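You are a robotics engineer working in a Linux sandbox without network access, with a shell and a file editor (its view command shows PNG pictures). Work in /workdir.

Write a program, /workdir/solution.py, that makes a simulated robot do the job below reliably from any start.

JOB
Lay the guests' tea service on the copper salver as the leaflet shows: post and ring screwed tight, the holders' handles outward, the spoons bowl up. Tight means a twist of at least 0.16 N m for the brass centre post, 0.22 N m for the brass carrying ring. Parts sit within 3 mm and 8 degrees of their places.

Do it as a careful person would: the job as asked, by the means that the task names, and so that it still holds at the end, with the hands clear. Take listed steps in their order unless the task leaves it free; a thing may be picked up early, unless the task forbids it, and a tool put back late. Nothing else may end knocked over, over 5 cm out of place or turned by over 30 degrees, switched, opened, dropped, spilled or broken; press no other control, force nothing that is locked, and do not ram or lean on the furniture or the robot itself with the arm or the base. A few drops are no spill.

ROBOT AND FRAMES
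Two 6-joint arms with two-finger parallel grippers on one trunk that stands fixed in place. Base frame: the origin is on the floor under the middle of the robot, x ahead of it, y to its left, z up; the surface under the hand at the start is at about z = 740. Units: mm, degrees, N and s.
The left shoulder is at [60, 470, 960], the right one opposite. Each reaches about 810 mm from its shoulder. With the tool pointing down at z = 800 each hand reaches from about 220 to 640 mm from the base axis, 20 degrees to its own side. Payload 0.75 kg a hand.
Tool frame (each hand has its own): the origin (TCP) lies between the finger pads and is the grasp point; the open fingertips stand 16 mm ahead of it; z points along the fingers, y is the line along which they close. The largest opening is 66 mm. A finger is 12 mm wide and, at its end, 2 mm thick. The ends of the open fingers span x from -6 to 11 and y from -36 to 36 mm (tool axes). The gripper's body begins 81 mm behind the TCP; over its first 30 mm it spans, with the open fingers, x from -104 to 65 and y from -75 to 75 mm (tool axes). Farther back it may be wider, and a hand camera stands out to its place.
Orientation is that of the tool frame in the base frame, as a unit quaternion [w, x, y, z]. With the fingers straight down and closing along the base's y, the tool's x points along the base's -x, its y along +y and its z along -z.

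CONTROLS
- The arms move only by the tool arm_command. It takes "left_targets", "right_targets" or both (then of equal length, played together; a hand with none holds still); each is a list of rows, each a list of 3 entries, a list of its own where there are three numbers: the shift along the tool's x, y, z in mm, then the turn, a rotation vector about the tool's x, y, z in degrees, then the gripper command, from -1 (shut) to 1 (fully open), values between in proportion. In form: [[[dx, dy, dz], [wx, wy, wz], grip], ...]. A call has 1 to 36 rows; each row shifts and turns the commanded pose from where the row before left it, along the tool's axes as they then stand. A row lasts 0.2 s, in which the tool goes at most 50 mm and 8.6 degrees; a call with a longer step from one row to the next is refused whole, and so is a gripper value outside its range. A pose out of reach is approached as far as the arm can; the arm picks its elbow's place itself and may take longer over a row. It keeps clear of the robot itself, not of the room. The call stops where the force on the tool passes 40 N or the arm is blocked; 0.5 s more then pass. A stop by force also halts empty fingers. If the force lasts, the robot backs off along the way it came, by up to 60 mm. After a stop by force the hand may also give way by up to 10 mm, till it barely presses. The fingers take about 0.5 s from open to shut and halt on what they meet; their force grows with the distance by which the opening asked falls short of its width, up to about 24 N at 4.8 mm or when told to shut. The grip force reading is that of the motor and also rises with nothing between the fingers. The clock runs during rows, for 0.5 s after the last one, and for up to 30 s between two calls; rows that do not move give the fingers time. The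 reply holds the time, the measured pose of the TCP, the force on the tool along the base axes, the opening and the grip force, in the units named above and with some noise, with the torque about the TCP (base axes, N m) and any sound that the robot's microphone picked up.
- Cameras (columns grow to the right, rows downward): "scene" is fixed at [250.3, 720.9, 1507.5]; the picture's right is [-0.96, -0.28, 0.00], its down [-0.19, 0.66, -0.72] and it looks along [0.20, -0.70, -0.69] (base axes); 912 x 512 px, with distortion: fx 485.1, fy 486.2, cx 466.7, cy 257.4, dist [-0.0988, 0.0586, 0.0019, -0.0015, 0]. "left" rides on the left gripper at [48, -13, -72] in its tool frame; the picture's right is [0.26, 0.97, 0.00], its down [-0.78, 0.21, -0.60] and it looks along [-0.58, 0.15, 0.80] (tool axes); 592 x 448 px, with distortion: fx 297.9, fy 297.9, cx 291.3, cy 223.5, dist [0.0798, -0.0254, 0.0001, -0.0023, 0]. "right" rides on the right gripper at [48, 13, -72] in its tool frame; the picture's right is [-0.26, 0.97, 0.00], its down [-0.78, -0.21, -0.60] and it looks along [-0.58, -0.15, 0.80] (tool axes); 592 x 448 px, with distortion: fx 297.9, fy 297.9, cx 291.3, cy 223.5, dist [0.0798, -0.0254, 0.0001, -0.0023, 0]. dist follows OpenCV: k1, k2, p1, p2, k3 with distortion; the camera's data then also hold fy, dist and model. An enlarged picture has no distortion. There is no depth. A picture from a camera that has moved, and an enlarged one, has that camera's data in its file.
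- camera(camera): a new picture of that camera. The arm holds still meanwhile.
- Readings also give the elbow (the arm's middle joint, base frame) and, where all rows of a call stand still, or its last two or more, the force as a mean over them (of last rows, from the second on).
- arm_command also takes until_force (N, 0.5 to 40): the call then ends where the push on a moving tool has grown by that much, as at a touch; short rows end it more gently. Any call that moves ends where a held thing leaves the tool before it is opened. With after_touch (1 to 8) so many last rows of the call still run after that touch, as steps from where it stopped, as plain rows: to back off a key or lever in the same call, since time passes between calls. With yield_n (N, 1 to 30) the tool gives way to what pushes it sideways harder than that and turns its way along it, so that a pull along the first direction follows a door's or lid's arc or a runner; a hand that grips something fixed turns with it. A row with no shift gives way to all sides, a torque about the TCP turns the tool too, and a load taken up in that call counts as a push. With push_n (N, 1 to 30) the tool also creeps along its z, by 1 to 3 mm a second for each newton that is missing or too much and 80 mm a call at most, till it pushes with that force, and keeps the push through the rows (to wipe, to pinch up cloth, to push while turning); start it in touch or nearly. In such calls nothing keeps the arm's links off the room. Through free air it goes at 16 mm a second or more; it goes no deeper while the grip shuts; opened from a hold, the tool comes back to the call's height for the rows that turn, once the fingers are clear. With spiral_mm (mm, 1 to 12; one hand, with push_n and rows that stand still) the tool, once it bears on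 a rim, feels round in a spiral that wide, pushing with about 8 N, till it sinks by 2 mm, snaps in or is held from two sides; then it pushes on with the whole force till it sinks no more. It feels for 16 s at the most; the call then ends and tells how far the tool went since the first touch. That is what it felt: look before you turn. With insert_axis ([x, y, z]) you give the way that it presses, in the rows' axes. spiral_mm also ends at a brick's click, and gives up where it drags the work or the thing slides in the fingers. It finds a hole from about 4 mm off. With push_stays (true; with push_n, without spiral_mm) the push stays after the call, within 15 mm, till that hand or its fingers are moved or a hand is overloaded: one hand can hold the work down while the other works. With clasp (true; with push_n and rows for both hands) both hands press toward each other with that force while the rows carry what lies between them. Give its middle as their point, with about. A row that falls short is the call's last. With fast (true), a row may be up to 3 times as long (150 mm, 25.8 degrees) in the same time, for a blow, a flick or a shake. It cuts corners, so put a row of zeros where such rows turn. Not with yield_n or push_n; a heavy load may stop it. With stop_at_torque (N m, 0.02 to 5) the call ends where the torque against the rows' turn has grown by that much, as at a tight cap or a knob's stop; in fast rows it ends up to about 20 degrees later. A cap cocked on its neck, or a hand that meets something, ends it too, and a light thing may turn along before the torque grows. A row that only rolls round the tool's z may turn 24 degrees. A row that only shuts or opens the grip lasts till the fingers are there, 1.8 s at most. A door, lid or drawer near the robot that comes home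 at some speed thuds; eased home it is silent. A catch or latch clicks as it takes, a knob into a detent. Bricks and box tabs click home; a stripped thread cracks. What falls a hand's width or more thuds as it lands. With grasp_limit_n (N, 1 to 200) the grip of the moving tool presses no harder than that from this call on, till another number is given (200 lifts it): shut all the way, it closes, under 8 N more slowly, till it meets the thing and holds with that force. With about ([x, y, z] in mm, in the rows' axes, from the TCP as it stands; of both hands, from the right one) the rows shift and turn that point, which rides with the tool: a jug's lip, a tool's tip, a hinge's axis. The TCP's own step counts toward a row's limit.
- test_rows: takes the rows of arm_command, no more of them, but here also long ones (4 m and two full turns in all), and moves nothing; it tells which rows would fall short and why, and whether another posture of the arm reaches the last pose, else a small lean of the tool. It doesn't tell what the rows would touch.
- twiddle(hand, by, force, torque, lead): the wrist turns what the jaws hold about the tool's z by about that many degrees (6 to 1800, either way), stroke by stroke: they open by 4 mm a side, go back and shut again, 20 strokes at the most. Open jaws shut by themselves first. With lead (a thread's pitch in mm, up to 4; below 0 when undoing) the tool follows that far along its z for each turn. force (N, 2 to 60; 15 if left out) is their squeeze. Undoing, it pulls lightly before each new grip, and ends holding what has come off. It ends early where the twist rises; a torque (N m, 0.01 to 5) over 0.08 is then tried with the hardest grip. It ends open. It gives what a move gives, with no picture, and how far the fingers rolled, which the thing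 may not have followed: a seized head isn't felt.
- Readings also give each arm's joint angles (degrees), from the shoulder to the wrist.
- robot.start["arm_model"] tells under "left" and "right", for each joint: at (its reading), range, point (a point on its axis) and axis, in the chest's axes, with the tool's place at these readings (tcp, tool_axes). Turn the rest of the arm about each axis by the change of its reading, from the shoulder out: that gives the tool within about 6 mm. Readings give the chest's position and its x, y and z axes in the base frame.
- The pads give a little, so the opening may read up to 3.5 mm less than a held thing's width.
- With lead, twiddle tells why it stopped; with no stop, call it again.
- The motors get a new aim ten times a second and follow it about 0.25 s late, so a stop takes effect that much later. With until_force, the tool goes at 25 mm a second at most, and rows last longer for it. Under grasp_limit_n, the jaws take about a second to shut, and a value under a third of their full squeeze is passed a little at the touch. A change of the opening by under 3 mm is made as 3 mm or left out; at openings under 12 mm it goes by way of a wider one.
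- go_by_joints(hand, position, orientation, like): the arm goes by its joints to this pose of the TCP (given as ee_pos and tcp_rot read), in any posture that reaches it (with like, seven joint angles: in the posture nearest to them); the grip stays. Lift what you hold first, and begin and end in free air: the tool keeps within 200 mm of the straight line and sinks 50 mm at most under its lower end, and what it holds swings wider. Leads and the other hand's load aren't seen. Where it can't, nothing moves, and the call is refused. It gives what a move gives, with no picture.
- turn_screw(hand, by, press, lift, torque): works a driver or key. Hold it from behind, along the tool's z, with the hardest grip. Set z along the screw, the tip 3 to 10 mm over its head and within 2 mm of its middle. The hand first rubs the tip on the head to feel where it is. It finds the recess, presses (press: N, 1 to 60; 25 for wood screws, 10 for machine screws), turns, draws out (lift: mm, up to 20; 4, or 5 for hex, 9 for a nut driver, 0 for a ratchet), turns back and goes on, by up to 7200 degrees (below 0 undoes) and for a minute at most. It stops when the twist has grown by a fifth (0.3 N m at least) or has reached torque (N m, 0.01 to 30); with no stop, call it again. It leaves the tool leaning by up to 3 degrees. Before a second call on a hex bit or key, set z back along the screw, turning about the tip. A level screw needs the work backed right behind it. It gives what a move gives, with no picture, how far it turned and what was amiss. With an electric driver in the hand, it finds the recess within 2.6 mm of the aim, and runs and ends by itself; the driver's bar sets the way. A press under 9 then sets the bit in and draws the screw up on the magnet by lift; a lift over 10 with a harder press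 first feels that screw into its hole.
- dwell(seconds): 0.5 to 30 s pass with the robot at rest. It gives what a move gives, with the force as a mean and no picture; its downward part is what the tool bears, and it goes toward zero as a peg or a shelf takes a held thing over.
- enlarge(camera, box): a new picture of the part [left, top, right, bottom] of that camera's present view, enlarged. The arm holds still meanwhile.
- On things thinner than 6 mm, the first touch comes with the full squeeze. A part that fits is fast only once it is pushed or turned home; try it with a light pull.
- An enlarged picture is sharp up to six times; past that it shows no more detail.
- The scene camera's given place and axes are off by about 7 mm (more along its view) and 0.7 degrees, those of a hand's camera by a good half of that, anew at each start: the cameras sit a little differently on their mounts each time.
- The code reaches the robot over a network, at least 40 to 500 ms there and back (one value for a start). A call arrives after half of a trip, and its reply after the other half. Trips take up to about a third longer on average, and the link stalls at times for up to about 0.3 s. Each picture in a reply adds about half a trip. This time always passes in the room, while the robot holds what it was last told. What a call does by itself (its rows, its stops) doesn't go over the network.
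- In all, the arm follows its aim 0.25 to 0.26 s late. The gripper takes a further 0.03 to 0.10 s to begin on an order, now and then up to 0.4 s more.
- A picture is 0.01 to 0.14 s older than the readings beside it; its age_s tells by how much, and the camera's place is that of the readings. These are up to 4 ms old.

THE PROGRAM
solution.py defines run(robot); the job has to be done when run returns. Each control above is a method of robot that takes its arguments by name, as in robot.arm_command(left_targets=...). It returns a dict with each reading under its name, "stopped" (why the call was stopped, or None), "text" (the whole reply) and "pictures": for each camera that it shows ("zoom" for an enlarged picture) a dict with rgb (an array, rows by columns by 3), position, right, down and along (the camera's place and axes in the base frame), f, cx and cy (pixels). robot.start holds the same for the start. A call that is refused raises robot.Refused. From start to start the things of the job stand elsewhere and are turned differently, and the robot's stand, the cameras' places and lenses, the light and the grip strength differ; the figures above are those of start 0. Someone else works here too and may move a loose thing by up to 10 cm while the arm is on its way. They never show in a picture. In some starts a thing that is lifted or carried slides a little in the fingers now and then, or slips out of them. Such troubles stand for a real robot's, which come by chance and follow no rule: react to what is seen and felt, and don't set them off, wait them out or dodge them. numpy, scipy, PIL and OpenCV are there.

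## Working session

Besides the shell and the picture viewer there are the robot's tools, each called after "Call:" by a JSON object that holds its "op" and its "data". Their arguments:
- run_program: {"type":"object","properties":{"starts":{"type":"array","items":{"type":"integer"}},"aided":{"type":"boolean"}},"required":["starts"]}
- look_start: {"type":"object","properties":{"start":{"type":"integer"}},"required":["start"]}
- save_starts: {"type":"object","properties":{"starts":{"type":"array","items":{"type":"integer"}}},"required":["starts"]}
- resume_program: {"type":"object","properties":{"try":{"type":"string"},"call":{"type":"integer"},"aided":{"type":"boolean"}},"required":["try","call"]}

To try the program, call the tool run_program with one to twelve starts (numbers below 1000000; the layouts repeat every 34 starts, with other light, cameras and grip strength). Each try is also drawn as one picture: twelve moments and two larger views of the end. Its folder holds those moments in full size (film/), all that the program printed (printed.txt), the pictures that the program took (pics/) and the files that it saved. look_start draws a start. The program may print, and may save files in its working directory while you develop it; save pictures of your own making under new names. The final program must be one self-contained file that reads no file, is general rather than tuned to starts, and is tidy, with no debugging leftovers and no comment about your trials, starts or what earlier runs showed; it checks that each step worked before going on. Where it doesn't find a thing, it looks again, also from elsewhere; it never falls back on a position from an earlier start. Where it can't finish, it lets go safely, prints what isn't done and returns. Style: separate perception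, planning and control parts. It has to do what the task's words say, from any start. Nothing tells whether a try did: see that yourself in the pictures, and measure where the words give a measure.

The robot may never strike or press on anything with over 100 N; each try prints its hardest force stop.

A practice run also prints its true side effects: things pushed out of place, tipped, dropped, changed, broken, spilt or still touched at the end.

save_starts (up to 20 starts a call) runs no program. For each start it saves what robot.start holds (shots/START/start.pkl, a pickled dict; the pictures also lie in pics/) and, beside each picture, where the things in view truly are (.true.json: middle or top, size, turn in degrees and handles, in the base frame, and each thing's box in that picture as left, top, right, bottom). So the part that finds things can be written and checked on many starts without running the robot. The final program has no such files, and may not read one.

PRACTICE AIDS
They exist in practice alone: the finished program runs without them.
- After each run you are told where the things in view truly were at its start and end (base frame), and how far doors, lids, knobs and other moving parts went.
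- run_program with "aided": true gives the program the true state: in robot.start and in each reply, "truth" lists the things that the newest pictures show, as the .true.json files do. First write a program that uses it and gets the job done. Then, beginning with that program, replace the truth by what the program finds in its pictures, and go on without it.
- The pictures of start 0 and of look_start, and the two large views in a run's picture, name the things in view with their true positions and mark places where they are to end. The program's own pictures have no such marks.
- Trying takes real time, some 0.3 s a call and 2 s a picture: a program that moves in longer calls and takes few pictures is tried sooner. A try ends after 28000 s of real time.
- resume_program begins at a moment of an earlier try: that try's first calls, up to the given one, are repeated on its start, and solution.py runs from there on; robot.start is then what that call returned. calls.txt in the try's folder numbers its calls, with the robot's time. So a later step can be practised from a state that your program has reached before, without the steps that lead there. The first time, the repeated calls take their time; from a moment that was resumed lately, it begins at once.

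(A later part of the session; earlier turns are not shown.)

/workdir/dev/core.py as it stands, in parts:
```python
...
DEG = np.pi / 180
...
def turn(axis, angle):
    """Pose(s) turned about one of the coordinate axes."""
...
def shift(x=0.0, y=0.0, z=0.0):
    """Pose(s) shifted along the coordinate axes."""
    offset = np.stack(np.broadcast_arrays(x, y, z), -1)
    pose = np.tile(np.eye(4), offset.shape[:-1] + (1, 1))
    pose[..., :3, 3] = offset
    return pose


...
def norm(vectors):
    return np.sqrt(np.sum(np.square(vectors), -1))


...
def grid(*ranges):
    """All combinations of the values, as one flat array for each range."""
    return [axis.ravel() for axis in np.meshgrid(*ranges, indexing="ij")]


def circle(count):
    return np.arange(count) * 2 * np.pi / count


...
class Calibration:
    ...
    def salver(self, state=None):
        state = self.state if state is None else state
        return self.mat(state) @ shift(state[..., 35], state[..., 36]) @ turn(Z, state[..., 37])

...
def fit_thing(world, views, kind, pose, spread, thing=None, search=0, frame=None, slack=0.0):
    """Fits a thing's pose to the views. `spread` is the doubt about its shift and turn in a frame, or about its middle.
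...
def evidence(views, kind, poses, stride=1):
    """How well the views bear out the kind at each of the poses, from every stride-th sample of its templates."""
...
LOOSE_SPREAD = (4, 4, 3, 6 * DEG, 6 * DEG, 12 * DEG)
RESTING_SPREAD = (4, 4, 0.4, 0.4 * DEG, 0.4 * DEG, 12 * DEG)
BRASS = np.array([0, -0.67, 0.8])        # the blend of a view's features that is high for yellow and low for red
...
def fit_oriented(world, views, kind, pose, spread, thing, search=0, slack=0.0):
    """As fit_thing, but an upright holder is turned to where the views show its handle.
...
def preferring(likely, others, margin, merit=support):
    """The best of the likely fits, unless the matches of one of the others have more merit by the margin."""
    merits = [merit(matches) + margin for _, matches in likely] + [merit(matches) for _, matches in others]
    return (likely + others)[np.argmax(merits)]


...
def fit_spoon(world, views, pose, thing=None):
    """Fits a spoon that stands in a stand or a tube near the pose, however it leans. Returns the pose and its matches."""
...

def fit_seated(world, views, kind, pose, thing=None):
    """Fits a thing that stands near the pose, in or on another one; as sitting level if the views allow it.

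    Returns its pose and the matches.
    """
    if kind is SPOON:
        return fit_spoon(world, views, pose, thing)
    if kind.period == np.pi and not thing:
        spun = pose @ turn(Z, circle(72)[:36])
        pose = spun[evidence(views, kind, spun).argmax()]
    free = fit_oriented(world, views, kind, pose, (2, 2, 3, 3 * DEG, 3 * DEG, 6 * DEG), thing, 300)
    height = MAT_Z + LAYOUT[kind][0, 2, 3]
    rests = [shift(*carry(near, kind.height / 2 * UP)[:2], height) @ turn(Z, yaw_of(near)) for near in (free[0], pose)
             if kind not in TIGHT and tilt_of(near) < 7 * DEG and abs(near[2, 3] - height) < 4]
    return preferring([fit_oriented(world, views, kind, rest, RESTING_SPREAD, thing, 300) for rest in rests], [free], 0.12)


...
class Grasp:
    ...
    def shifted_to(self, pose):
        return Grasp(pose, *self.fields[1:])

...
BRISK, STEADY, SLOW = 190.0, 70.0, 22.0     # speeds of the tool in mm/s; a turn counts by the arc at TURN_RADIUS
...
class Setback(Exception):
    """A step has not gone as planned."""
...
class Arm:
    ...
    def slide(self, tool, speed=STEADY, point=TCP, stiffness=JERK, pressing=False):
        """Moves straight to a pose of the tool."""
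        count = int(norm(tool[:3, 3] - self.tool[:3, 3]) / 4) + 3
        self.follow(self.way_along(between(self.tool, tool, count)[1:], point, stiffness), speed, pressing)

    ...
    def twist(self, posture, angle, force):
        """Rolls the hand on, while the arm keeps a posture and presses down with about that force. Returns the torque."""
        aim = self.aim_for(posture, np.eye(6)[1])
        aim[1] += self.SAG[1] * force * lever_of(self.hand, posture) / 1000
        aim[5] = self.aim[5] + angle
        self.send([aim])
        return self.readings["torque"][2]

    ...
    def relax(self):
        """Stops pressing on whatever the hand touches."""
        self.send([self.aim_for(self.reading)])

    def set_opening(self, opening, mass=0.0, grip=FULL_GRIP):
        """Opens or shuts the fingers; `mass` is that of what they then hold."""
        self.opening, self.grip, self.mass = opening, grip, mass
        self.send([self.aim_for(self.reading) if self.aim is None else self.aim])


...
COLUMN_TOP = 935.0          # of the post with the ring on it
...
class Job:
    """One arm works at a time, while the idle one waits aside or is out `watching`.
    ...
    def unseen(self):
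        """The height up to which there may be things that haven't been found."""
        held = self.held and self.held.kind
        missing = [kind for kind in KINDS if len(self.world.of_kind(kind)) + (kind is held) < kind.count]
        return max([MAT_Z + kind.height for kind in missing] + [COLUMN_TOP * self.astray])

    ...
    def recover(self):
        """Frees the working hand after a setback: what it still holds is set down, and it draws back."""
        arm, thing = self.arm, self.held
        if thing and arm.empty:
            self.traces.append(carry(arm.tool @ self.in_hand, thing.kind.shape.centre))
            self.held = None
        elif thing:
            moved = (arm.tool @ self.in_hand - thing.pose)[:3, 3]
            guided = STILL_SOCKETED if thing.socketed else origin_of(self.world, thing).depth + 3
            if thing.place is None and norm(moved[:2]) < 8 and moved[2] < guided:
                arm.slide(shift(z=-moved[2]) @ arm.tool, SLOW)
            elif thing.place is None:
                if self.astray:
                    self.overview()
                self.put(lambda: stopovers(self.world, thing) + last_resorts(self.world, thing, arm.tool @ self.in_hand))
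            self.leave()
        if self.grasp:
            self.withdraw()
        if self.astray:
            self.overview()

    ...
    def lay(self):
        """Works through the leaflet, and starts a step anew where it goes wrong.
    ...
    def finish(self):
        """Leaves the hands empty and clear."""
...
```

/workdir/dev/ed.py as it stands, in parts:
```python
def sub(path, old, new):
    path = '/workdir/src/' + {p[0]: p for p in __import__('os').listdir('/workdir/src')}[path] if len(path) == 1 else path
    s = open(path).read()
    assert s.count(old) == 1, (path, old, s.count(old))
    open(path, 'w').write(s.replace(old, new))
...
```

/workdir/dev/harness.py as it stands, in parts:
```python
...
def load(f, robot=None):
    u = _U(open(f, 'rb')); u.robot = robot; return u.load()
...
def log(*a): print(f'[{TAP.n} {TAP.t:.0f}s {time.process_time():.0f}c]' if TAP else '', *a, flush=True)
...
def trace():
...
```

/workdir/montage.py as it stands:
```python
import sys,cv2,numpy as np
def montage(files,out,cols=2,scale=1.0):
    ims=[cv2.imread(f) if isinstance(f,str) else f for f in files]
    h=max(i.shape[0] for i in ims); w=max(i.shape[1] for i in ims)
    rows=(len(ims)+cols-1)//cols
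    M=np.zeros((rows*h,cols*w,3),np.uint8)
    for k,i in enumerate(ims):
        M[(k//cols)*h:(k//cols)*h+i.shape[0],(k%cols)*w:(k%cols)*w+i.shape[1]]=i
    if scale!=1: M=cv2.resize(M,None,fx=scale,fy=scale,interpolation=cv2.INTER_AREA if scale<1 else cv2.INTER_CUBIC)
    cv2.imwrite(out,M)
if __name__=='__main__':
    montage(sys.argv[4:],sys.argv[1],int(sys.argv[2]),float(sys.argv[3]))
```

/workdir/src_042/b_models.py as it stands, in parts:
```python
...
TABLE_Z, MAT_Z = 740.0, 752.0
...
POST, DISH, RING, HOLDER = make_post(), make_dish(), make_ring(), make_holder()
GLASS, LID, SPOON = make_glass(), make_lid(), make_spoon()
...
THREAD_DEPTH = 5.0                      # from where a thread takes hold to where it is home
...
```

```bash
cd /workdir/dev && cat > e120.py <<'E'
from ed import *
sub('c', '''def fit_seated(world, views, kind, pose, thing=None):''', '''def fit_ring(world, views, pose, thing=None):
    """Fits the ring on its pin near the pose, however it is turned. Returns the pose and its matches."""
    spin, rise = grid(circle(72)[:36], [0.0] if thing else [0.0, THREAD_DEPTH])
    poses = shift(z=rise) @ pose @ turn(Z, spin)
    fits = [fit_thing(world, views, RING, guess, SEATED_SPREAD, thing, 300)
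            for guess in [pose] * bool(thing) + [poses[evidence(views, RING, poses).argmax()]]]
    return preferring(fits[:1], fits[1:], 0.15)


def fit_seated(world, views, kind, pose, thing=None):''')
sub('c', '''    if kind is SPOON:
        return fit_spoon(world, views, pose, thing)
    if kind.period == np.pi and not thing:
        spun = pose @ turn(Z, circle(72)[:36])
        pose = spun[evidence(views, kind, spun).argmax()]
    free = fit_oriented(world, views, kind, pose, (2, 2, 3, 3 * DEG, 3 * DEG, 6 * DEG), thing, 300)
''', '''    if kind in (SPOON, RING):
        return (fit_spoon if kind is SPOON else fit_ring)(world, views, pose, thing)
    free = fit_oriented(world, views, kind, pose, SEATED_SPREAD, thing, 300)
''')
sub('c', '''RESTING_SPREAD = (4''', '''SEATED_SPREAD = (2, 2, 3, 3 * DEG, 3 * DEG, 6 * DEG)
RESTING_SPREAD = (4''')
sub('f', '''        """The height up to which there may be things that haven't been found."""
        held = self.held and self.held.kind
''', '''        """The height up to which there may be things that haven't been found. A ring lost over its pin may be on it."""
        held, axis = self.held and self.held.kind, self.world.calibration.salver()[:2, 3]
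''')
sub('f', '''        return max([MAT_Z + kind.height for kind in missing] + [COLUMN_TOP * self.astray])''',
'''        pinned = RING in missing and any(norm(trace[:2] - axis) < 25 for trace in self.traces)
        return max([MAT_Z + kind.height for kind in missing] + [COLUMN_TOP * (self.astray or pinned)])''')
sub('f', '''        if thing and arm.empty:
''', '''        if thing and thing.place is None and arm.empty:
''')
E
cat ed.py; python3 e120.py; cd ..; grep -n "period" src/b_models.py; grep -n "np.pi)$\|np.pi, lines" src/b_models.py | grep Kind; python3 build.py && cd dev && sed -i 's/^    best=max.*$/    t=Thing(RING,seat@shift(z=5)@turn(Z,120*DEG)); t.place=0; best=fit_seated(w,vs,RING,t.pose,t)/' t96.py && python3 t96.py; cd ..; for s in 81 82 83 84 85 86; do echo $s; grep -E "checkpoint|FILL (ring|holder 0)" runs/042_start$s/out.txt | grep -B1 -E "FILL ring" ; done; cat build.py
```

```text
def sub(path, old, new):
    path = '/workdir/src/' + {p[0]: p for p in __import__('os').listdir('/workdir/src')}[path] if len(path) == 1 else path
    s = open(path).read()
    assert s.count(old) == 1, (path, old, s.count(old))
    open(path, 'w').write(s.replace(old, new))
def block(path, start, end, new):
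    """replace from the start marker up to (not including) the end marker"""
    path = '/workdir/src/' + {p[0]: p for p in __import__('os').listdir('/workdir/src')}[path] if len(path) == 1 else path
    s = open(path).read()
    assert s.count(start) == 1, (path, start, s.count(start))
    a = s.index(start); b = s.index(end, a + len(start)) if end else len(s)
    open(path, 'w').write(s[:a] + new + s[b:])
217:    """A kind of part. `rests` are its leans when it lies loose, and `period` the turn that maps it onto itself.
222:    def __init__(self, name, count, pieces, sites, rests, period=0.0, lines=(), bulk=None, mass=0.08, rights_from=0):
223:        self.name, self.count, self.sites, self.rests, self.period, self.mass = name, count, sites, rests, period, mass
302:    return Kind("ring", 1, [Piece([(4, 2), (5.2, 0), (10.55, 0), (8.7, 12), (5, 16), (0, 16)]), hoop], sites, (0, 99), np.pi)
325:    return Kind("spoon", 4, [bowl], sites, (0, 90), np.pi, lines, bulk, 0.02)
seat [473.  80. 878.] t0.0 y3
(333,) [472.2  79.3 884.9] t1.3 y122 1.07 [180.] | best [472.   79.1 885.9] t1.5 y123 1.11
(338,) [472.4  80.4 885.7] t0.5 y122 1.23 [131.] | best [472.3  80.6 886.5] t0.5 y122 1.27
(342,) [472.   80.2 886.7] t0.1 y121 1.21 [152.] | best [472.   80.2 886.7] t0.1 y121 1.21
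(359,) [472.2  79.8 883.1] t0.8 y122 1.23 [220.] | best [472.2  79.8 883.1] t0.8 y122 1.23
(362,) [472.4  80.  883.2] t1.3 y125 1.27 [169.] | best [473.4  79.  883.3] t1.2 y125 1.3
(366,) [472.5  80.5 882.8] t0.6 y78 1.09 [65.] | best [473.8  80.5 881.9] t1.7 y120 0.9
(370,) [472.2  80.  885. ] t0.7 y71 1.13 [157.] | best [472.2  80.  885.2] t0.8 y-109 1.12
(373,) [473.3  80.3 882.8] t1.4 y113 0.82 [16.] | best [473.3  80.3 882.8] t1.3 y123 0.82
(375,) [473.9  79.1 884.4] t0.8 y47 1.05 [208.] | best [473.8  79.1 884.3] t0.7 y-133 1.06
(378,) [473.1  78.7 882.7] t1.2 y61 1.02 [175.] | best [472.6  78.8 882.7] t1.3 y-121 1.1
(380,) [472.2  79.9 883.5] t0.6 y59 1.22 [117.] | best [472.3  79.5 883.3] t1.1 y-121 1.26
(382,) [473.  80. 878.] t0.0 y3 0.0 [0.] | best [473.  80. 883.] t0.0 y123 0.0
(384,) [472.8  80.3 882.9] t0.9 y58 1.07 [85.] | best [472.9  80.3 883. ] t0.7 y-121 1.14
(386,) [473.6  81.  883.9] t1.7 y8 1.03 [108.] | best [473.3  80.9 883.2] t1.2 y-171 1.06
(390,) [473.9  81.  880.4] t0.4 y2 0.32 [39.] | best [472.4  80.6 883.2] t1.4 y123 0.32
(359, 362, 366) [472.8  78.9 882.9] t0.8 y123 1.16 [218. 176.  72.] | best [472.1  79.6 883. ] t1.2 y123 1.17
(373, 375, 378) [473.7  79.2 882.3] t0.9 y48 0.86 [ 16. 204. 178.] | best [473.   79.  881.8] t2.1 y-122 0.86
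(373, 375, 378, 380, 382, 384, 386, 390) [473.5  79.3 882.5] t1.6 y57 0.87 [ 19. 210. 177. 119.   0.  87.  91.  33.] | best [473.5  79.3 882.4] t1.2 y-123 0.86
81
[240 430s 52c] checkpoint 240
[240 430s 52c] FILL ring 0
82
[219 349s 42c] checkpoint 219
[219 349s 42c] FILL ring 0
[247 406s 59c] checkpoint 247
[247 406s 59c] FILL ring 0
[276 457s 65c] checkpoint 276
[276 457s 65c] FILL ring 0
[304 499s 69c] checkpoint 304
[304 499s 69c] FILL ring 0
83
[286 619s 66c] checkpoint 286
[286 619s 66c] FILL ring 0
[314 674s 69c] checkpoint 314
[314 674s 69c] FILL ring 0
84
[237 364s 39c] checkpoint 237
[237 364s 39c] FILL ring 0
85
[229 381s 35c] checkpoint 229
[229 381s 35c] FILL ring 0
[263 435s 39c] checkpoint 263
[263 435s 39c] FILL ring 0
86
[214 345s 41c] checkpoint 214
[214 345s 41c] FILL ring 0
[295 452s 50c] checkpoint 295
[295 452s 50c] FILL ring 0
import sys,glob
parts=sorted(glob.glob('/workdir/src/[a-z]_*.py'))
code=''.join(open(p).read() for p in parts)
open('/workdir/dev/core.py','w').write(code)
if len(sys.argv)>1:
    if sys.argv[1]=='final': open('/workdir/solution.py','w').write(code)
    else: open('/workdir/solution.py','w').write(code+'\n\n'+open('/workdir/dev/harness.py').read()+'\n\n'+(open(sys.argv[1]).read() if sys.argv[1]!='dev' else ''))
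```

```bash
cd /workdir; ls dev/x*.py | tail -3; cat $(ls -t dev/x*.py | head -1); cat > dev/x50.py <<'E'
def main(robot):
    job, _ = load('/workdir/runs/042_start85/state_263.pkl', robot); job.uncalibrated = []
    real, n = Job.screw, [0]
    def screw(self):
        n[0] += 1
        if n[0] > 2:
            return real(self)
        arm = self.arm
        posture = arm.reading
        for _ in range(2): arm.twist(posture, 22 * DEG, 4)
        arm.relax(); arm.set_opening(30)
        arm.slide(arm.tool @ shift(z=-24), SLOW)
        arm.set_opening(0)
        self.grasp = self.grasp.shifted_to(self.grasp.pose @ turn(Z, 50 * DEG))
        if n[0] == 2: self.held.place = None      # as though it had slipped while hovering over the pin
        log('INJECTED', n[0], arm.gap)
        raise Setback('injected slip')
    Job.screw = screw
    due = job.due
    job.due = lambda: [s for s in due() if s[0] is RING]
    job.inspect = lambda *a: None
    cp = globals()['checkpoint']; globals()['checkpoint'] = lambda *a: None
    job.lay(); job.finish(); log('DUE', [(k.name, n) for k, n in job.due()])
E
python3 build.py dev/x50.py
```

```text
dev/x41.py
dev/x5.py
dev/x6.py
def main(robot):
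    job, _ = load('/workdir/runs/036_start56/state_1056.pkl', robot); job.uncalibrated = []
    job.inspect(1.25)
    log('DUE after inspect', [(k.name, n) for k, n in job.due()])
    job.world.at_place(GLASS, 1).place = None
    job.lay(); job.finish(); log('DUE', [(k.name, n) for k, n in job.due()])
```

Call:
{"op": "resume_program", "data": {"try": "042_start85", "call": 263}}

```text
start 85: the program ran to its end; ended at 731 s after 210 calls; force stops 0; side effects: none; picture: runs/044_start85/film.png
truly, at the start (base frame, mm): copper service salver middle [385.0, 120.0, 774.0], turned -90.0 degrees; copper sugar dish middle [283.0, -85.0, 769.0], turned -90.0 degrees; copper glass holder middle [247.0, 305.0, 774.0], turned -22.0 degrees; blue-rimmed tea glass middle [233.0, 516.0, 783.0], turned 99.0 degrees; copper glass lid middle [222.0, -227.0, 766.0], turned -44.0 degrees; guest spoon middle [527.0, -15.0, 804.0], turned -90.0 degrees; copper glass holder middle [352.0, 327.0, 774.0], turned 90.0 degrees; blue-rimmed tea glass middle [352.0, 435.0, 795.0], turned -90.0 degrees; copper glass lid middle [352.0, -198.0, 770.0], turned -90.0 degrees; guest spoon middle [527.0, -57.0, 804.0], turned -90.0 degrees; copper glass holder middle [438.0, 327.0, 774.0], turned 90.0 degrees; blue-rimmed tea glass middle [438.0, 435.0, 795.0], turned -90.0 degrees; copper glass lid middle [414.0, -290.0, 758.0], turned 67.0 degrees; guest spoon middle [527.0, -99.0, 804.0], turned -90.0 degrees; copper glass holder middle [524.0, 327.0, 774.0], turned 90.0 degrees; blue-rimmed tea glass middle [524.0, 435.0, 795.0], turned -90.0 degrees
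truly, at the end (base frame, mm): copper service salver middle [389.0, 121.0, 774.0], turned -91.0 degrees; copper sugar dish middle [389.0, 121.0, 861.0], turned 98.0 degrees; copper glass holder middle [247.0, 305.0, 774.0], turned -22.0 degrees; blue-rimmed tea glass middle [233.0, 516.0, 783.0], turned 99.0 degrees; copper glass lid middle [221.0, -228.0, 766.0], turned -44.0 degrees; guest spoon middle [527.0, -15.0, 804.0], turned -90.0 degrees; copper glass holder middle [352.0, 326.0, 774.0], turned 90.0 degrees; blue-rimmed tea glass middle [352.0, 435.0, 795.0], turned -90.0 degrees; copper glass lid middle [352.0, -198.0, 770.0], turned -90.0 degrees; guest spoon middle [527.0, -57.0, 804.0], turned -90.0 degrees; copper glass holder middle [438.0, 326.0, 774.0], turned 90.0 degrees; blue-rimmed tea glass middle [438.0, 435.0, 795.0], turned -90.0 degrees; copper glass lid middle [414.0, -290.0, 758.0], turned 67.0 degrees; guest spoon middle [527.0, -99.0, 804.0], turned -90.0 degrees; copper glass holder middle [524.0, 326.0, 774.0], turned 90.0 degrees; blue-rimmed tea glass middle [524.0, 435.0, 795.0], turned -90.0 degrees
```

```bash
cd /workdir; grep -vE "slide|settle| locate|dip err" runs/044_start85/out.txt | awk '!/twist/ || ++n%12==0' | cut -c1-200; grep twist runs/044_start85/out.txt | tail -8 | cut -c1-120
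```

```text
[0 0s 1c] plan pull None
[0 0s 1c] FILL ring 0
[0 0s 3c] plan ('ring', '[381.9 116.6 885.8] t0.2 y30', 'left', np.float64(0.0), None)
[0 0s 3c]  grip (np.int64(12), 'w', array(6.6), array([382.61, 117.12, 943.56]), array([ 0.,  0., -1.]))
[2 439s 3c]   seated ring [381.  116.2 885.7] t0.3 y30 moved [-1.  -0.4 -0.1] sup 0.89 pre 1.23 [136.]
[2 439s 3c]  grip (np.int64(12), 'w', array(6.6), array([382.13, 116.65, 943.47]), array([-0.,  0., -1.]))
[5 442s 4c]   seated ring [381.  116.3 884.9] t0.8 y30 moved [ 0.   0.1 -0.7] sup 0.84 pre 1.18 [148.]
[8 448s 4c]    grip 0 gap 5.9 33.4
[8 448s 4c]   runout 1.3 [ 1.06  0.   57.7 ]
[12 452s 4c]    grip 30 gap 30.0 0.1
[14 456s 4c]    grip 0 gap 0.0 25.7
[14 456s 4c] INJECTED 1 0.0
[14 456s 4c] SETBACK injected slip
Setback: injected slip.
[16 458s 4c]    grip 30.6 gap 31.0 0.1
[18 461s 4c]    grip 40 gap 39.9 0.0
[19 461s 4c]   seated ring [376.  117.4 903.2] t3.3 y168 moved [-5.6  0.8 -5.4] sup 0.68 pre 0.97 [134.]
[19 461s 4c] PLACE ring None off [-4.6 -0.4 25.1] tilt 3.3 yaw 169
[19 461s 4c] plan pull None
[19 461s 4c] FILL ring 0
[19 461s 6c] plan ('ring', '[376.  117.4 903.2] t3.3 y168', 'left', np.float64(0.3), None)
[19 461s 6c]  grip (np.int64(49), 'w', array(6.6), array([379.87, 115.5 , 960.82]), array([-0.05,  0.03, -1.  ]))
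[21 464s 6c]   refine ring [375.9 117.1 900.6] t5.5 y167 moved [-0.1 -0.4 -2.6] sup 0.65 pre 0.92 [132.]
[21 464s 7c]  grip (np.int64(49), 'w', array(6.6), array([382.37, 115.6 , 957.99]), array([-0.09,  0.02, -1.  ]))
[24 468s 7c]   refine ring [376.6 117.2 898.4] t5.2 y167 moved [ 0.6  0.2 -2.2] sup 0.68 pre 0.96 [152.]
[26 472s 7c]    grip 0 gap 0.0 25.6
[28 474s 7c]    grip 30.6 gap 31.0 0.0
[28 474s 7c] SETBACK the fingers didn't close on the ring
Setback: the fingers didn't close on the ring.
[30 478s 7c]    grip 40 gap 39.9 0.0
[30 478s 7c] plan pull None
[30 478s 7c] FILL ring 0
[30 478s 9c] plan ('ring', '[376.6 117.2 898.4] t5.2 y167', 'left', np.float64(1.8), None)
[30 478s 9c]  grip (np.int64(49), 'w', array(6.6), array([382.61, 115.51, 955.83]), array([-0.09,  0.03, -1.  ]))
[32 481s 9c]   refine ring [376.4 117.2 896.7] t7.0 y167 moved [-0.2  0.  -1.7] sup 0.64 pre 0.96 [134.]
[32 481s 9c]  grip (np.int64(49), 'w', array(6.6), array([384.21, 115.49, 953.9 ]), array([-0.12,  0.03, -0.99]))
[35 484s 10c]   refine ring [377.2 117.4 895. ] t5.9 y167 moved [ 0.8  0.2 -1.7] sup 0.65 pre 0.98 [150.]
[39 491s 10c]    grip 0 gap 0.0 25.9
[41 493s 10c]    grip 30.6 gap 31.0 0.0
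[41 493s 10c] SETBACK the fingers didn't close on the ring
Setback: the fingers didn't close on the ring.
[43 496s 10c]    grip 40 gap 39.9 0.2
[43 496s 10c] plan pull None
[43 496s 10c] FILL ring 0
[43 496s 11c] plan ('ring', '[377.2 117.4 895. ] t5.9 y167', 'left', np.float64(2.1), None)
[43 496s 11c]  grip (np.int64(12), 'w', array(6.6), array([381.67, 115.34, 952.59]), array([-0.09,  0.04, -0.99]))
[45 504s 12c]   refine ring [384.7 116.4 890.4] t2.5 y166 moved [ 7.4 -0.9 -4.6] sup 0.81 pre 1.13 [135.]
[45 504s 12c]  grip (np.int64(12), 'w', array(6.6), array([386.23, 116.35, 948.2 ]), array([-0.04,  0.01, -1.  ]))
[48 508s 12c]   refine ring [384.5 116.6 889.2] t0.9 y167 moved [-0.1  0.2 -1.2] sup 0.79 pre 1.1 [154.]
[52 515s 12c]    grip 0 gap 5.9 33.1
[52 515s 12c]   runout 1.0 [ 0.9   0.   57.43]
[61 531s 12c] SETBACK the ring doesn't come up
Setback: the ring doesn't come up.
[64 535s 12c]    grip 30.6 gap 31.0 0.0
[66 538s 12c]    grip 40 gap 39.9 0.1
[67 538s 13c]   refine ring [384.4 117.6 889.7] t2.1 y165 moved [ 3.1 -6.3  0.1] sup 0.84 pre 1.16 [137.]
[67 538s 13c] PLACE ring 0 off [ 3.4  1.  11.7] tilt 2.1 yaw 166
[67 538s 13c] plan pull None
[67 538s 13c] FILL ring 0
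[67 538s 14c] plan ('ring', '[384.4 117.6 889.7] t2.1 y165', 'left', np.float64(3.6), None)
[67 538s 15c]  grip (np.int64(49), 'w', array(6.6), array([387.5 , 117.67, 947.44]), array([-0.04, -0.01, -1.  ]))
[69 547s 15c]   seated ring [380.2 118.9 886. ] t1.1 y165 moved [-4.1  1.3 -3.7] sup 0.84 pre 1.21 [135.]
[69 547s 15c]  grip (np.int64(49), 'w', array(6.6), array([382.25, 118.76, 943.82]), array([-0.02, -0.  , -1.  ]))
[72 550s 16c]   seated ring [380.2 118.8 886. ] t0.4 y165 moved [-0.  -0.1 -0.1] sup 0.84 pre 1.2 [151.]
[76 557s 16c]    grip 0 gap 5.9 33.2
[76 557s 16c]   runout 1.4 [-1.13 -0.   57.27]
[80 562s 16c]    grip 30 gap 30.0 0.2
[82 565s 16c]    grip 0 gap 0.0 25.7
[82 565s 16c] INJECTED 2 0.0
[82 565s 16c] SETBACK injected slip
Setback: injected slip.
[84 569s 16c]    grip 40 gap 39.9 0.0
[90 583s 18c]   seated ring [381.9 117.5 882.6] t1.1 y122 moved [-0.1  0.7  4.6] sup 0.79 pre 1.01 [117. 124. 105.]
[90 583s 18c] PLACE ring 0 off [-0.1  1.2  4.5] tilt 1.1 yaw 122
[90 583s 18c] RECOGNISE [-79.8  -79.06] [80.2  80.94] 0.88 True 3 views; missing [] 
    T ring [382. 118. 909.] t1 0
[90 583s 18c] plan pull None
[90 583s 18c] FILL ring 0
[90 583s 19c] plan ('ring', '[381.9 117.5 882.6] t1.1 y122', 'left', np.float64(0.0), None)
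[90 583s 19c]  grip (np.int64(49), 'w', array(6.6), array([382.33, 117.78, 940.36]), array([ 0.  , -0.02, -1.  ]))
[92 592s 20c]   seated ring [381.  118.7 884.7] t1.1 y121 moved [-0.9  1.2  2.1] sup 0.82 pre 1.2 [134.]
[92 592s 20c]  grip (np.int64(49), 'w', array(6.6), array([381.51, 119.  , 942.5 ]), array([-0.  , -0.02, -1.  ]))
[95 596s 21c]   seated ring [380.7 119.4 886.1] t0.7 y121 moved [-0.3  0.7  1.4] sup 0.85 pre 1.21 [154.]
[97 601s 21c]    grip 0 gap 5.9 32.9
[97 601s 21c]   runout 1.2 [-0.98 -0.   58.57]
[106 610s 21c]    grip 56.0 gap 56.1 0.1
[108 612s 22c]   seated ring [380.4 118.8 884.4] t1.0 y-33 moved [-2.1  0.9 -1. ] sup 0.77 pre 1.14 [167.]
[110 616s 22c]    grip 0 gap 5.9 32.9
[110 616s 22c]   runout 0.8 [ 0.69  0.   56.89]
[111 617s 22c]    twist 22 4 0.03 roll 6 [382.57 117.62 939.83] F [-4.6, 4.0, 5.6] 5.9
[120 626s 22c]    grip 56.0 gap 56.1 0.0
[122 628s 22c]   seated ring [381.6 118.2 882.4] t0.8 y151 moved [-0.4 -0.8  0.1] sup 0.8 pre 1.2 [161.]
[124 632s 22c]    grip 0 gap 5.9 33.3
[124 632s 22c]   runout 1.5 [ 1.34  0.   58.17]
[129 637s 22c]    twist 22 4 0.03 roll 90 [382.3  117.03 940.02] F [-5.8, 4.6, 4.1] 5.9
[135 642s 22c]    grip 56.0 gap 55.8 0.0
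[137 645s 22c]   seated ring [382.  117.7 882.2] t1.0 y145 moved [-1.7  0.1  0.5] sup 0.83 pre 1.2 [162.]
[139 648s 23c]    grip 0 gap 5.9 33.1
[139 648s 23c]   runout 1.1 [ 0.8   0.   59.08]
[147 656s 23c]    twist 22 4 0.02 roll 162 [382.91 117.57 940.46] F [-5.3, 5.1, 4.2] 5.9
[149 658s 23c]    grip 56.0 gap 56.1 0.1
[151 661s 23c]   seated ring [382.5 117.2 880.5] t1.2 y149 moved [-1.4 -0.2 -1. ] sup 0.82 pre 1.2 [162.]
[153 664s 23c]    grip 0 gap 5.9 32.8
[153 664s 23c]   runout 1.2 [ 1.06  0.   58.83]
[164 675s 23c]    grip 56.0 gap 56.1 0.1
[166 678s 23c]   seated ring [382.5 117.4 880.3] t0.4 y145 moved [-0.8  0.5  0.6] sup 0.73 pre 1.1 [172.]
[168 681s 23c]    grip 0 gap 5.9 33.1
[168 681s 23c]   runout 0.8 [ 0.76  0.   58.04]
[171 684s 23c]    twist 22 4 0.06 roll 52 [383.66 116.31 938.15] F [-1.3, 1.0, 4.5] 5.9
[178 691s 24c]    grip 56.0 gap 55.8 0.0
[180 693s 24c]   seated ring [382.9 116.6 879.9] t1.1 y149 moved [-1.  -0.2  0.4] sup 0.78 pre 1.17 [162.]
[182 696s 24c]    grip 0 gap 5.9 33.1
[182 696s 24c]   runout 1.5 [ 1.38  0.   58.16]
[189 703s 24c]    twist 22 4 0.04 roll 136 [382.87 116.49 937.49] F [-3.6, 3.1, 7.7] 5.9
[193 707s 24c]    grip 56.0 gap 56.1 0.0
[195 710s 24c]   seated ring [383.3 116.2 879.3] t1.4 y146 moved [-1.1 -0.1  0.1] sup 0.8 pre 1.18 [160.]
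[197 713s 24c]    grip 0 gap 5.9 33.0
[197 713s 24c]   runout 1.2 [ 1.04  0.   57.98]
[206 722s 24c]    grip 30.6 gap 30.4 0.0
[208 724s 24c]    grip 40 gap 39.6 0.2
[209 724s 25c]   seated ring [384.8 116.7 881.8] t2.2 y-163 moved [ 0.8 -0.2  3. ] sup 0.82 pre 1.22 [142.]
[209 724s 25c] PLACE ring 0 off [2.1 1.3 3.8] tilt 2.2 yaw -161
[210 731s 25c] DUE []
[210 731s 25c] end
[191 705s 24c]    twist 8 4 0.07 roll 166 [383.35 116.97 937.43] F [-1.1, 0.4, 8.5] 5.9
[198 714s 24c]    twist 22 4 0.03 roll 7 [384.84 115.68 937.14] F [-3.9, 4.5, 3.3] 5.9
[199 715s 24c]    twist 22 4 0.03 roll 30 [384.72 115.35 936.99] F [-4.0, 1.4, 4.5] 5.9
[200 716s 24c]    twist 22 4 0.06 roll 51 [384.31 115.38 936.89] F [-2.6, 1.5, 5.7] 5.9
[201 717s 24c]    twist 22 4 0.02 roll 73 [384.15 115.29 936.74] F [-3.3, 1.9, 7.4] 5.9
[202 718s 24c]    twist 22 4 0.11 roll 95 [383.75 115.55 936.56] F [-2.3, 1.5, 7.8] 5.9
[203 719s 24c]    twist 22 4 0.42 roll 115 [383.64 116.05 936.63] F [-4.6, 3.3, 3.5] 6.3
[204 720s 24c]    twist 5 9 0.52 roll 120 [383.74 116.18 936.73] F [-5.4, 2.8, 6.3] 6.9
```

```bash
cd /workdir && python3 - <<'E'
import cv2,glob
from montage import montage
ims=[]
for s in (87,88,90,91,92):
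    im=cv2.imread(f'runs/043_start{s}/film.png'); 
    f=sorted(glob.glob(f'runs/043_start{s}/pics/*_zoom.png'),key=lambda p:int(p.split('/')[-1].split('_')[0]))
    ims+= [cv2.resize(cv2.imread(sorted(glob.glob(f'runs/043_start{s}/film/*.png'))[-1]),(640,360)), cv2.resize(cv2.imread(f[-1]),(476,360))]
montage(ims,'v/m.png',4,0.7)
E
```

```text
(no output)
```

View /workdir/v/m.png

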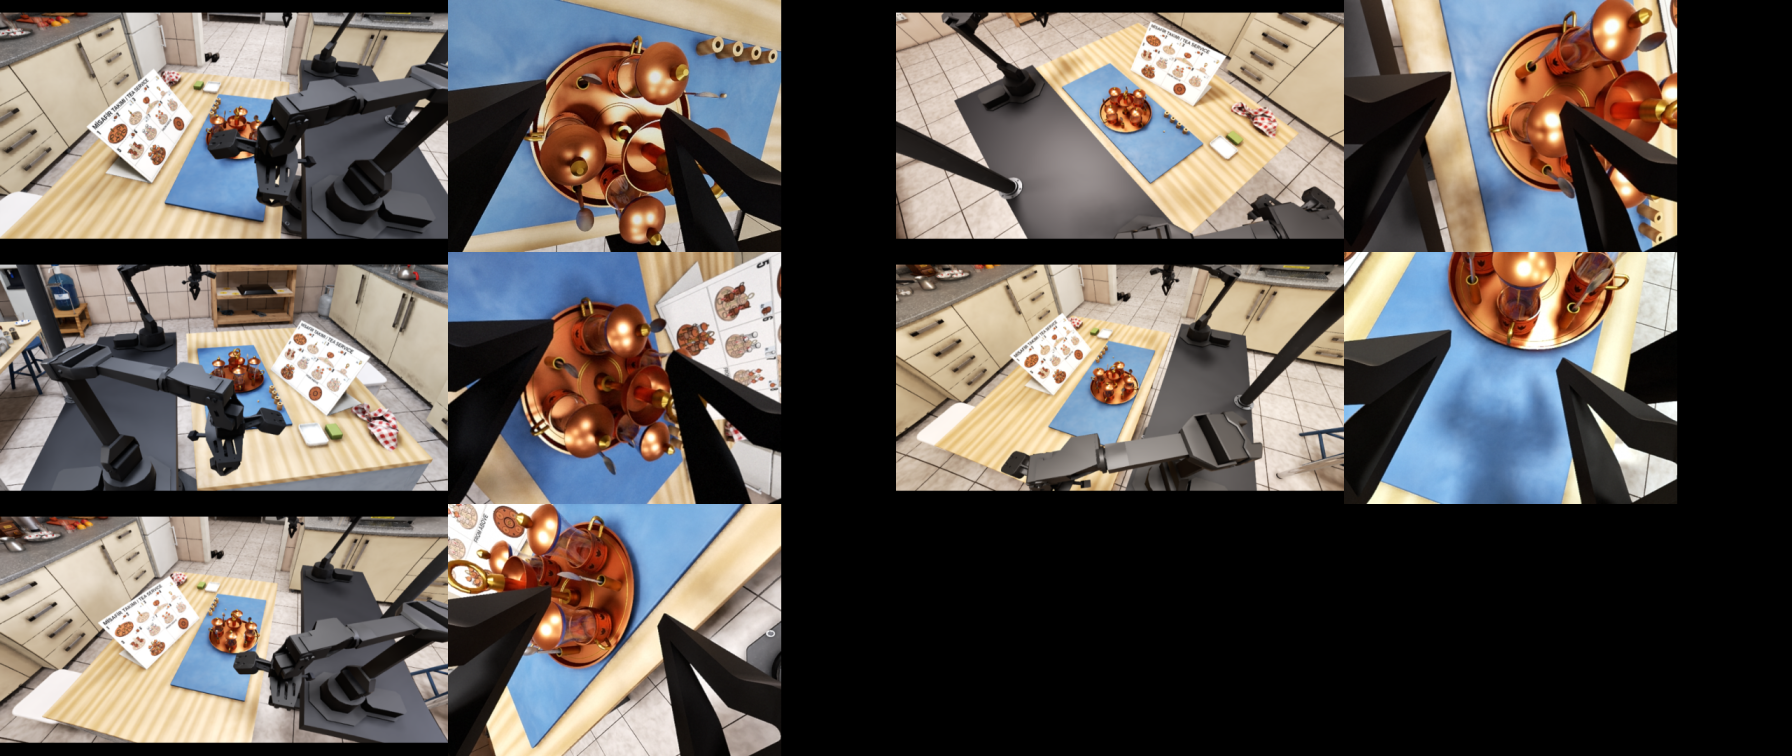

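```bash
cd /workdir/dev && python3 - <<'E'
from ed import *
sub('f', '''        if thing and thing.place is None and arm.empty:
''', '''        if thing and arm.empty:
''')
E
cd .. && diff -r src_042 src; cp -r src src_045; python3 build.py final; awk 'length>130' solution.py | wc -l; python3 -c "
import solution; print('ok')"
```

```text
diff -r src_042/c_perception.py src/c_perception.py
539a540
> SEATED_SPREAD = (2, 2, 3, 3 * DEG, 3 * DEG, 6 * DEG)
681a683,691
> def fit_ring(world, views, pose, thing=None):
>     """Fits the ring on its pin near the pose, however it is turned. Returns the pose and its matches."""
>     spin, rise = grid(circle(72)[:36], [0.0] if thing else [0.0, THREAD_DEPTH])
>     poses = shift(z=rise) @ pose @ turn(Z, spin)
>     fits = [fit_thing(world, views, RING, guess, SEATED_SPREAD, thing, 300)
>             for guess in [pose] * bool(thing) + [poses[evidence(views, RING, poses).argmax()]]]
>     return preferring(fits[:1], fits[1:], 0.15)
> 
> 
687,692c697,699
<     if kind is SPOON:
<         return fit_spoon(world, views, pose, thing)
<     if kind.period == np.pi and not thing:
<         spun = pose @ turn(Z, circle(72)[:36])
<         pose = spun[evidence(views, kind, spun).argmax()]
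<     free = fit_oriented(world, views, kind, pose, (2, 2, 3, 3 * DEG, 3 * DEG, 6 * DEG), thing, 300)
---
>     if kind in (SPOON, RING):
>         return (fit_spoon if kind is SPOON else fit_ring)(world, views, pose, thing)
>     free = fit_oriented(world, views, kind, pose, SEATED_SPREAD, thing, 300)
diff -r src_042/f_job.py src/f_job.py
65,66c65,66
<         """The height up to which there may be things that haven't been found."""
<         held = self.held and self.held.kind
---
>         """The height up to which there may be things that haven't been found. A ring lost over its pin may be on it."""
>         held, axis = self.held and self.held.kind, self.world.calibration.salver()[:2, 3]
68c68,69
<         return max([MAT_Z + kind.height for kind in missing] + [COLUMN_TOP * self.astray])
---
>         pinned = RING in missing and any(norm(trace[:2] - axis) < 25 for trace in self.traces)
>         return max([MAT_Z + kind.height for kind in missing] + [COLUMN_TOP * (self.astray or pinned)])
0
ok
```

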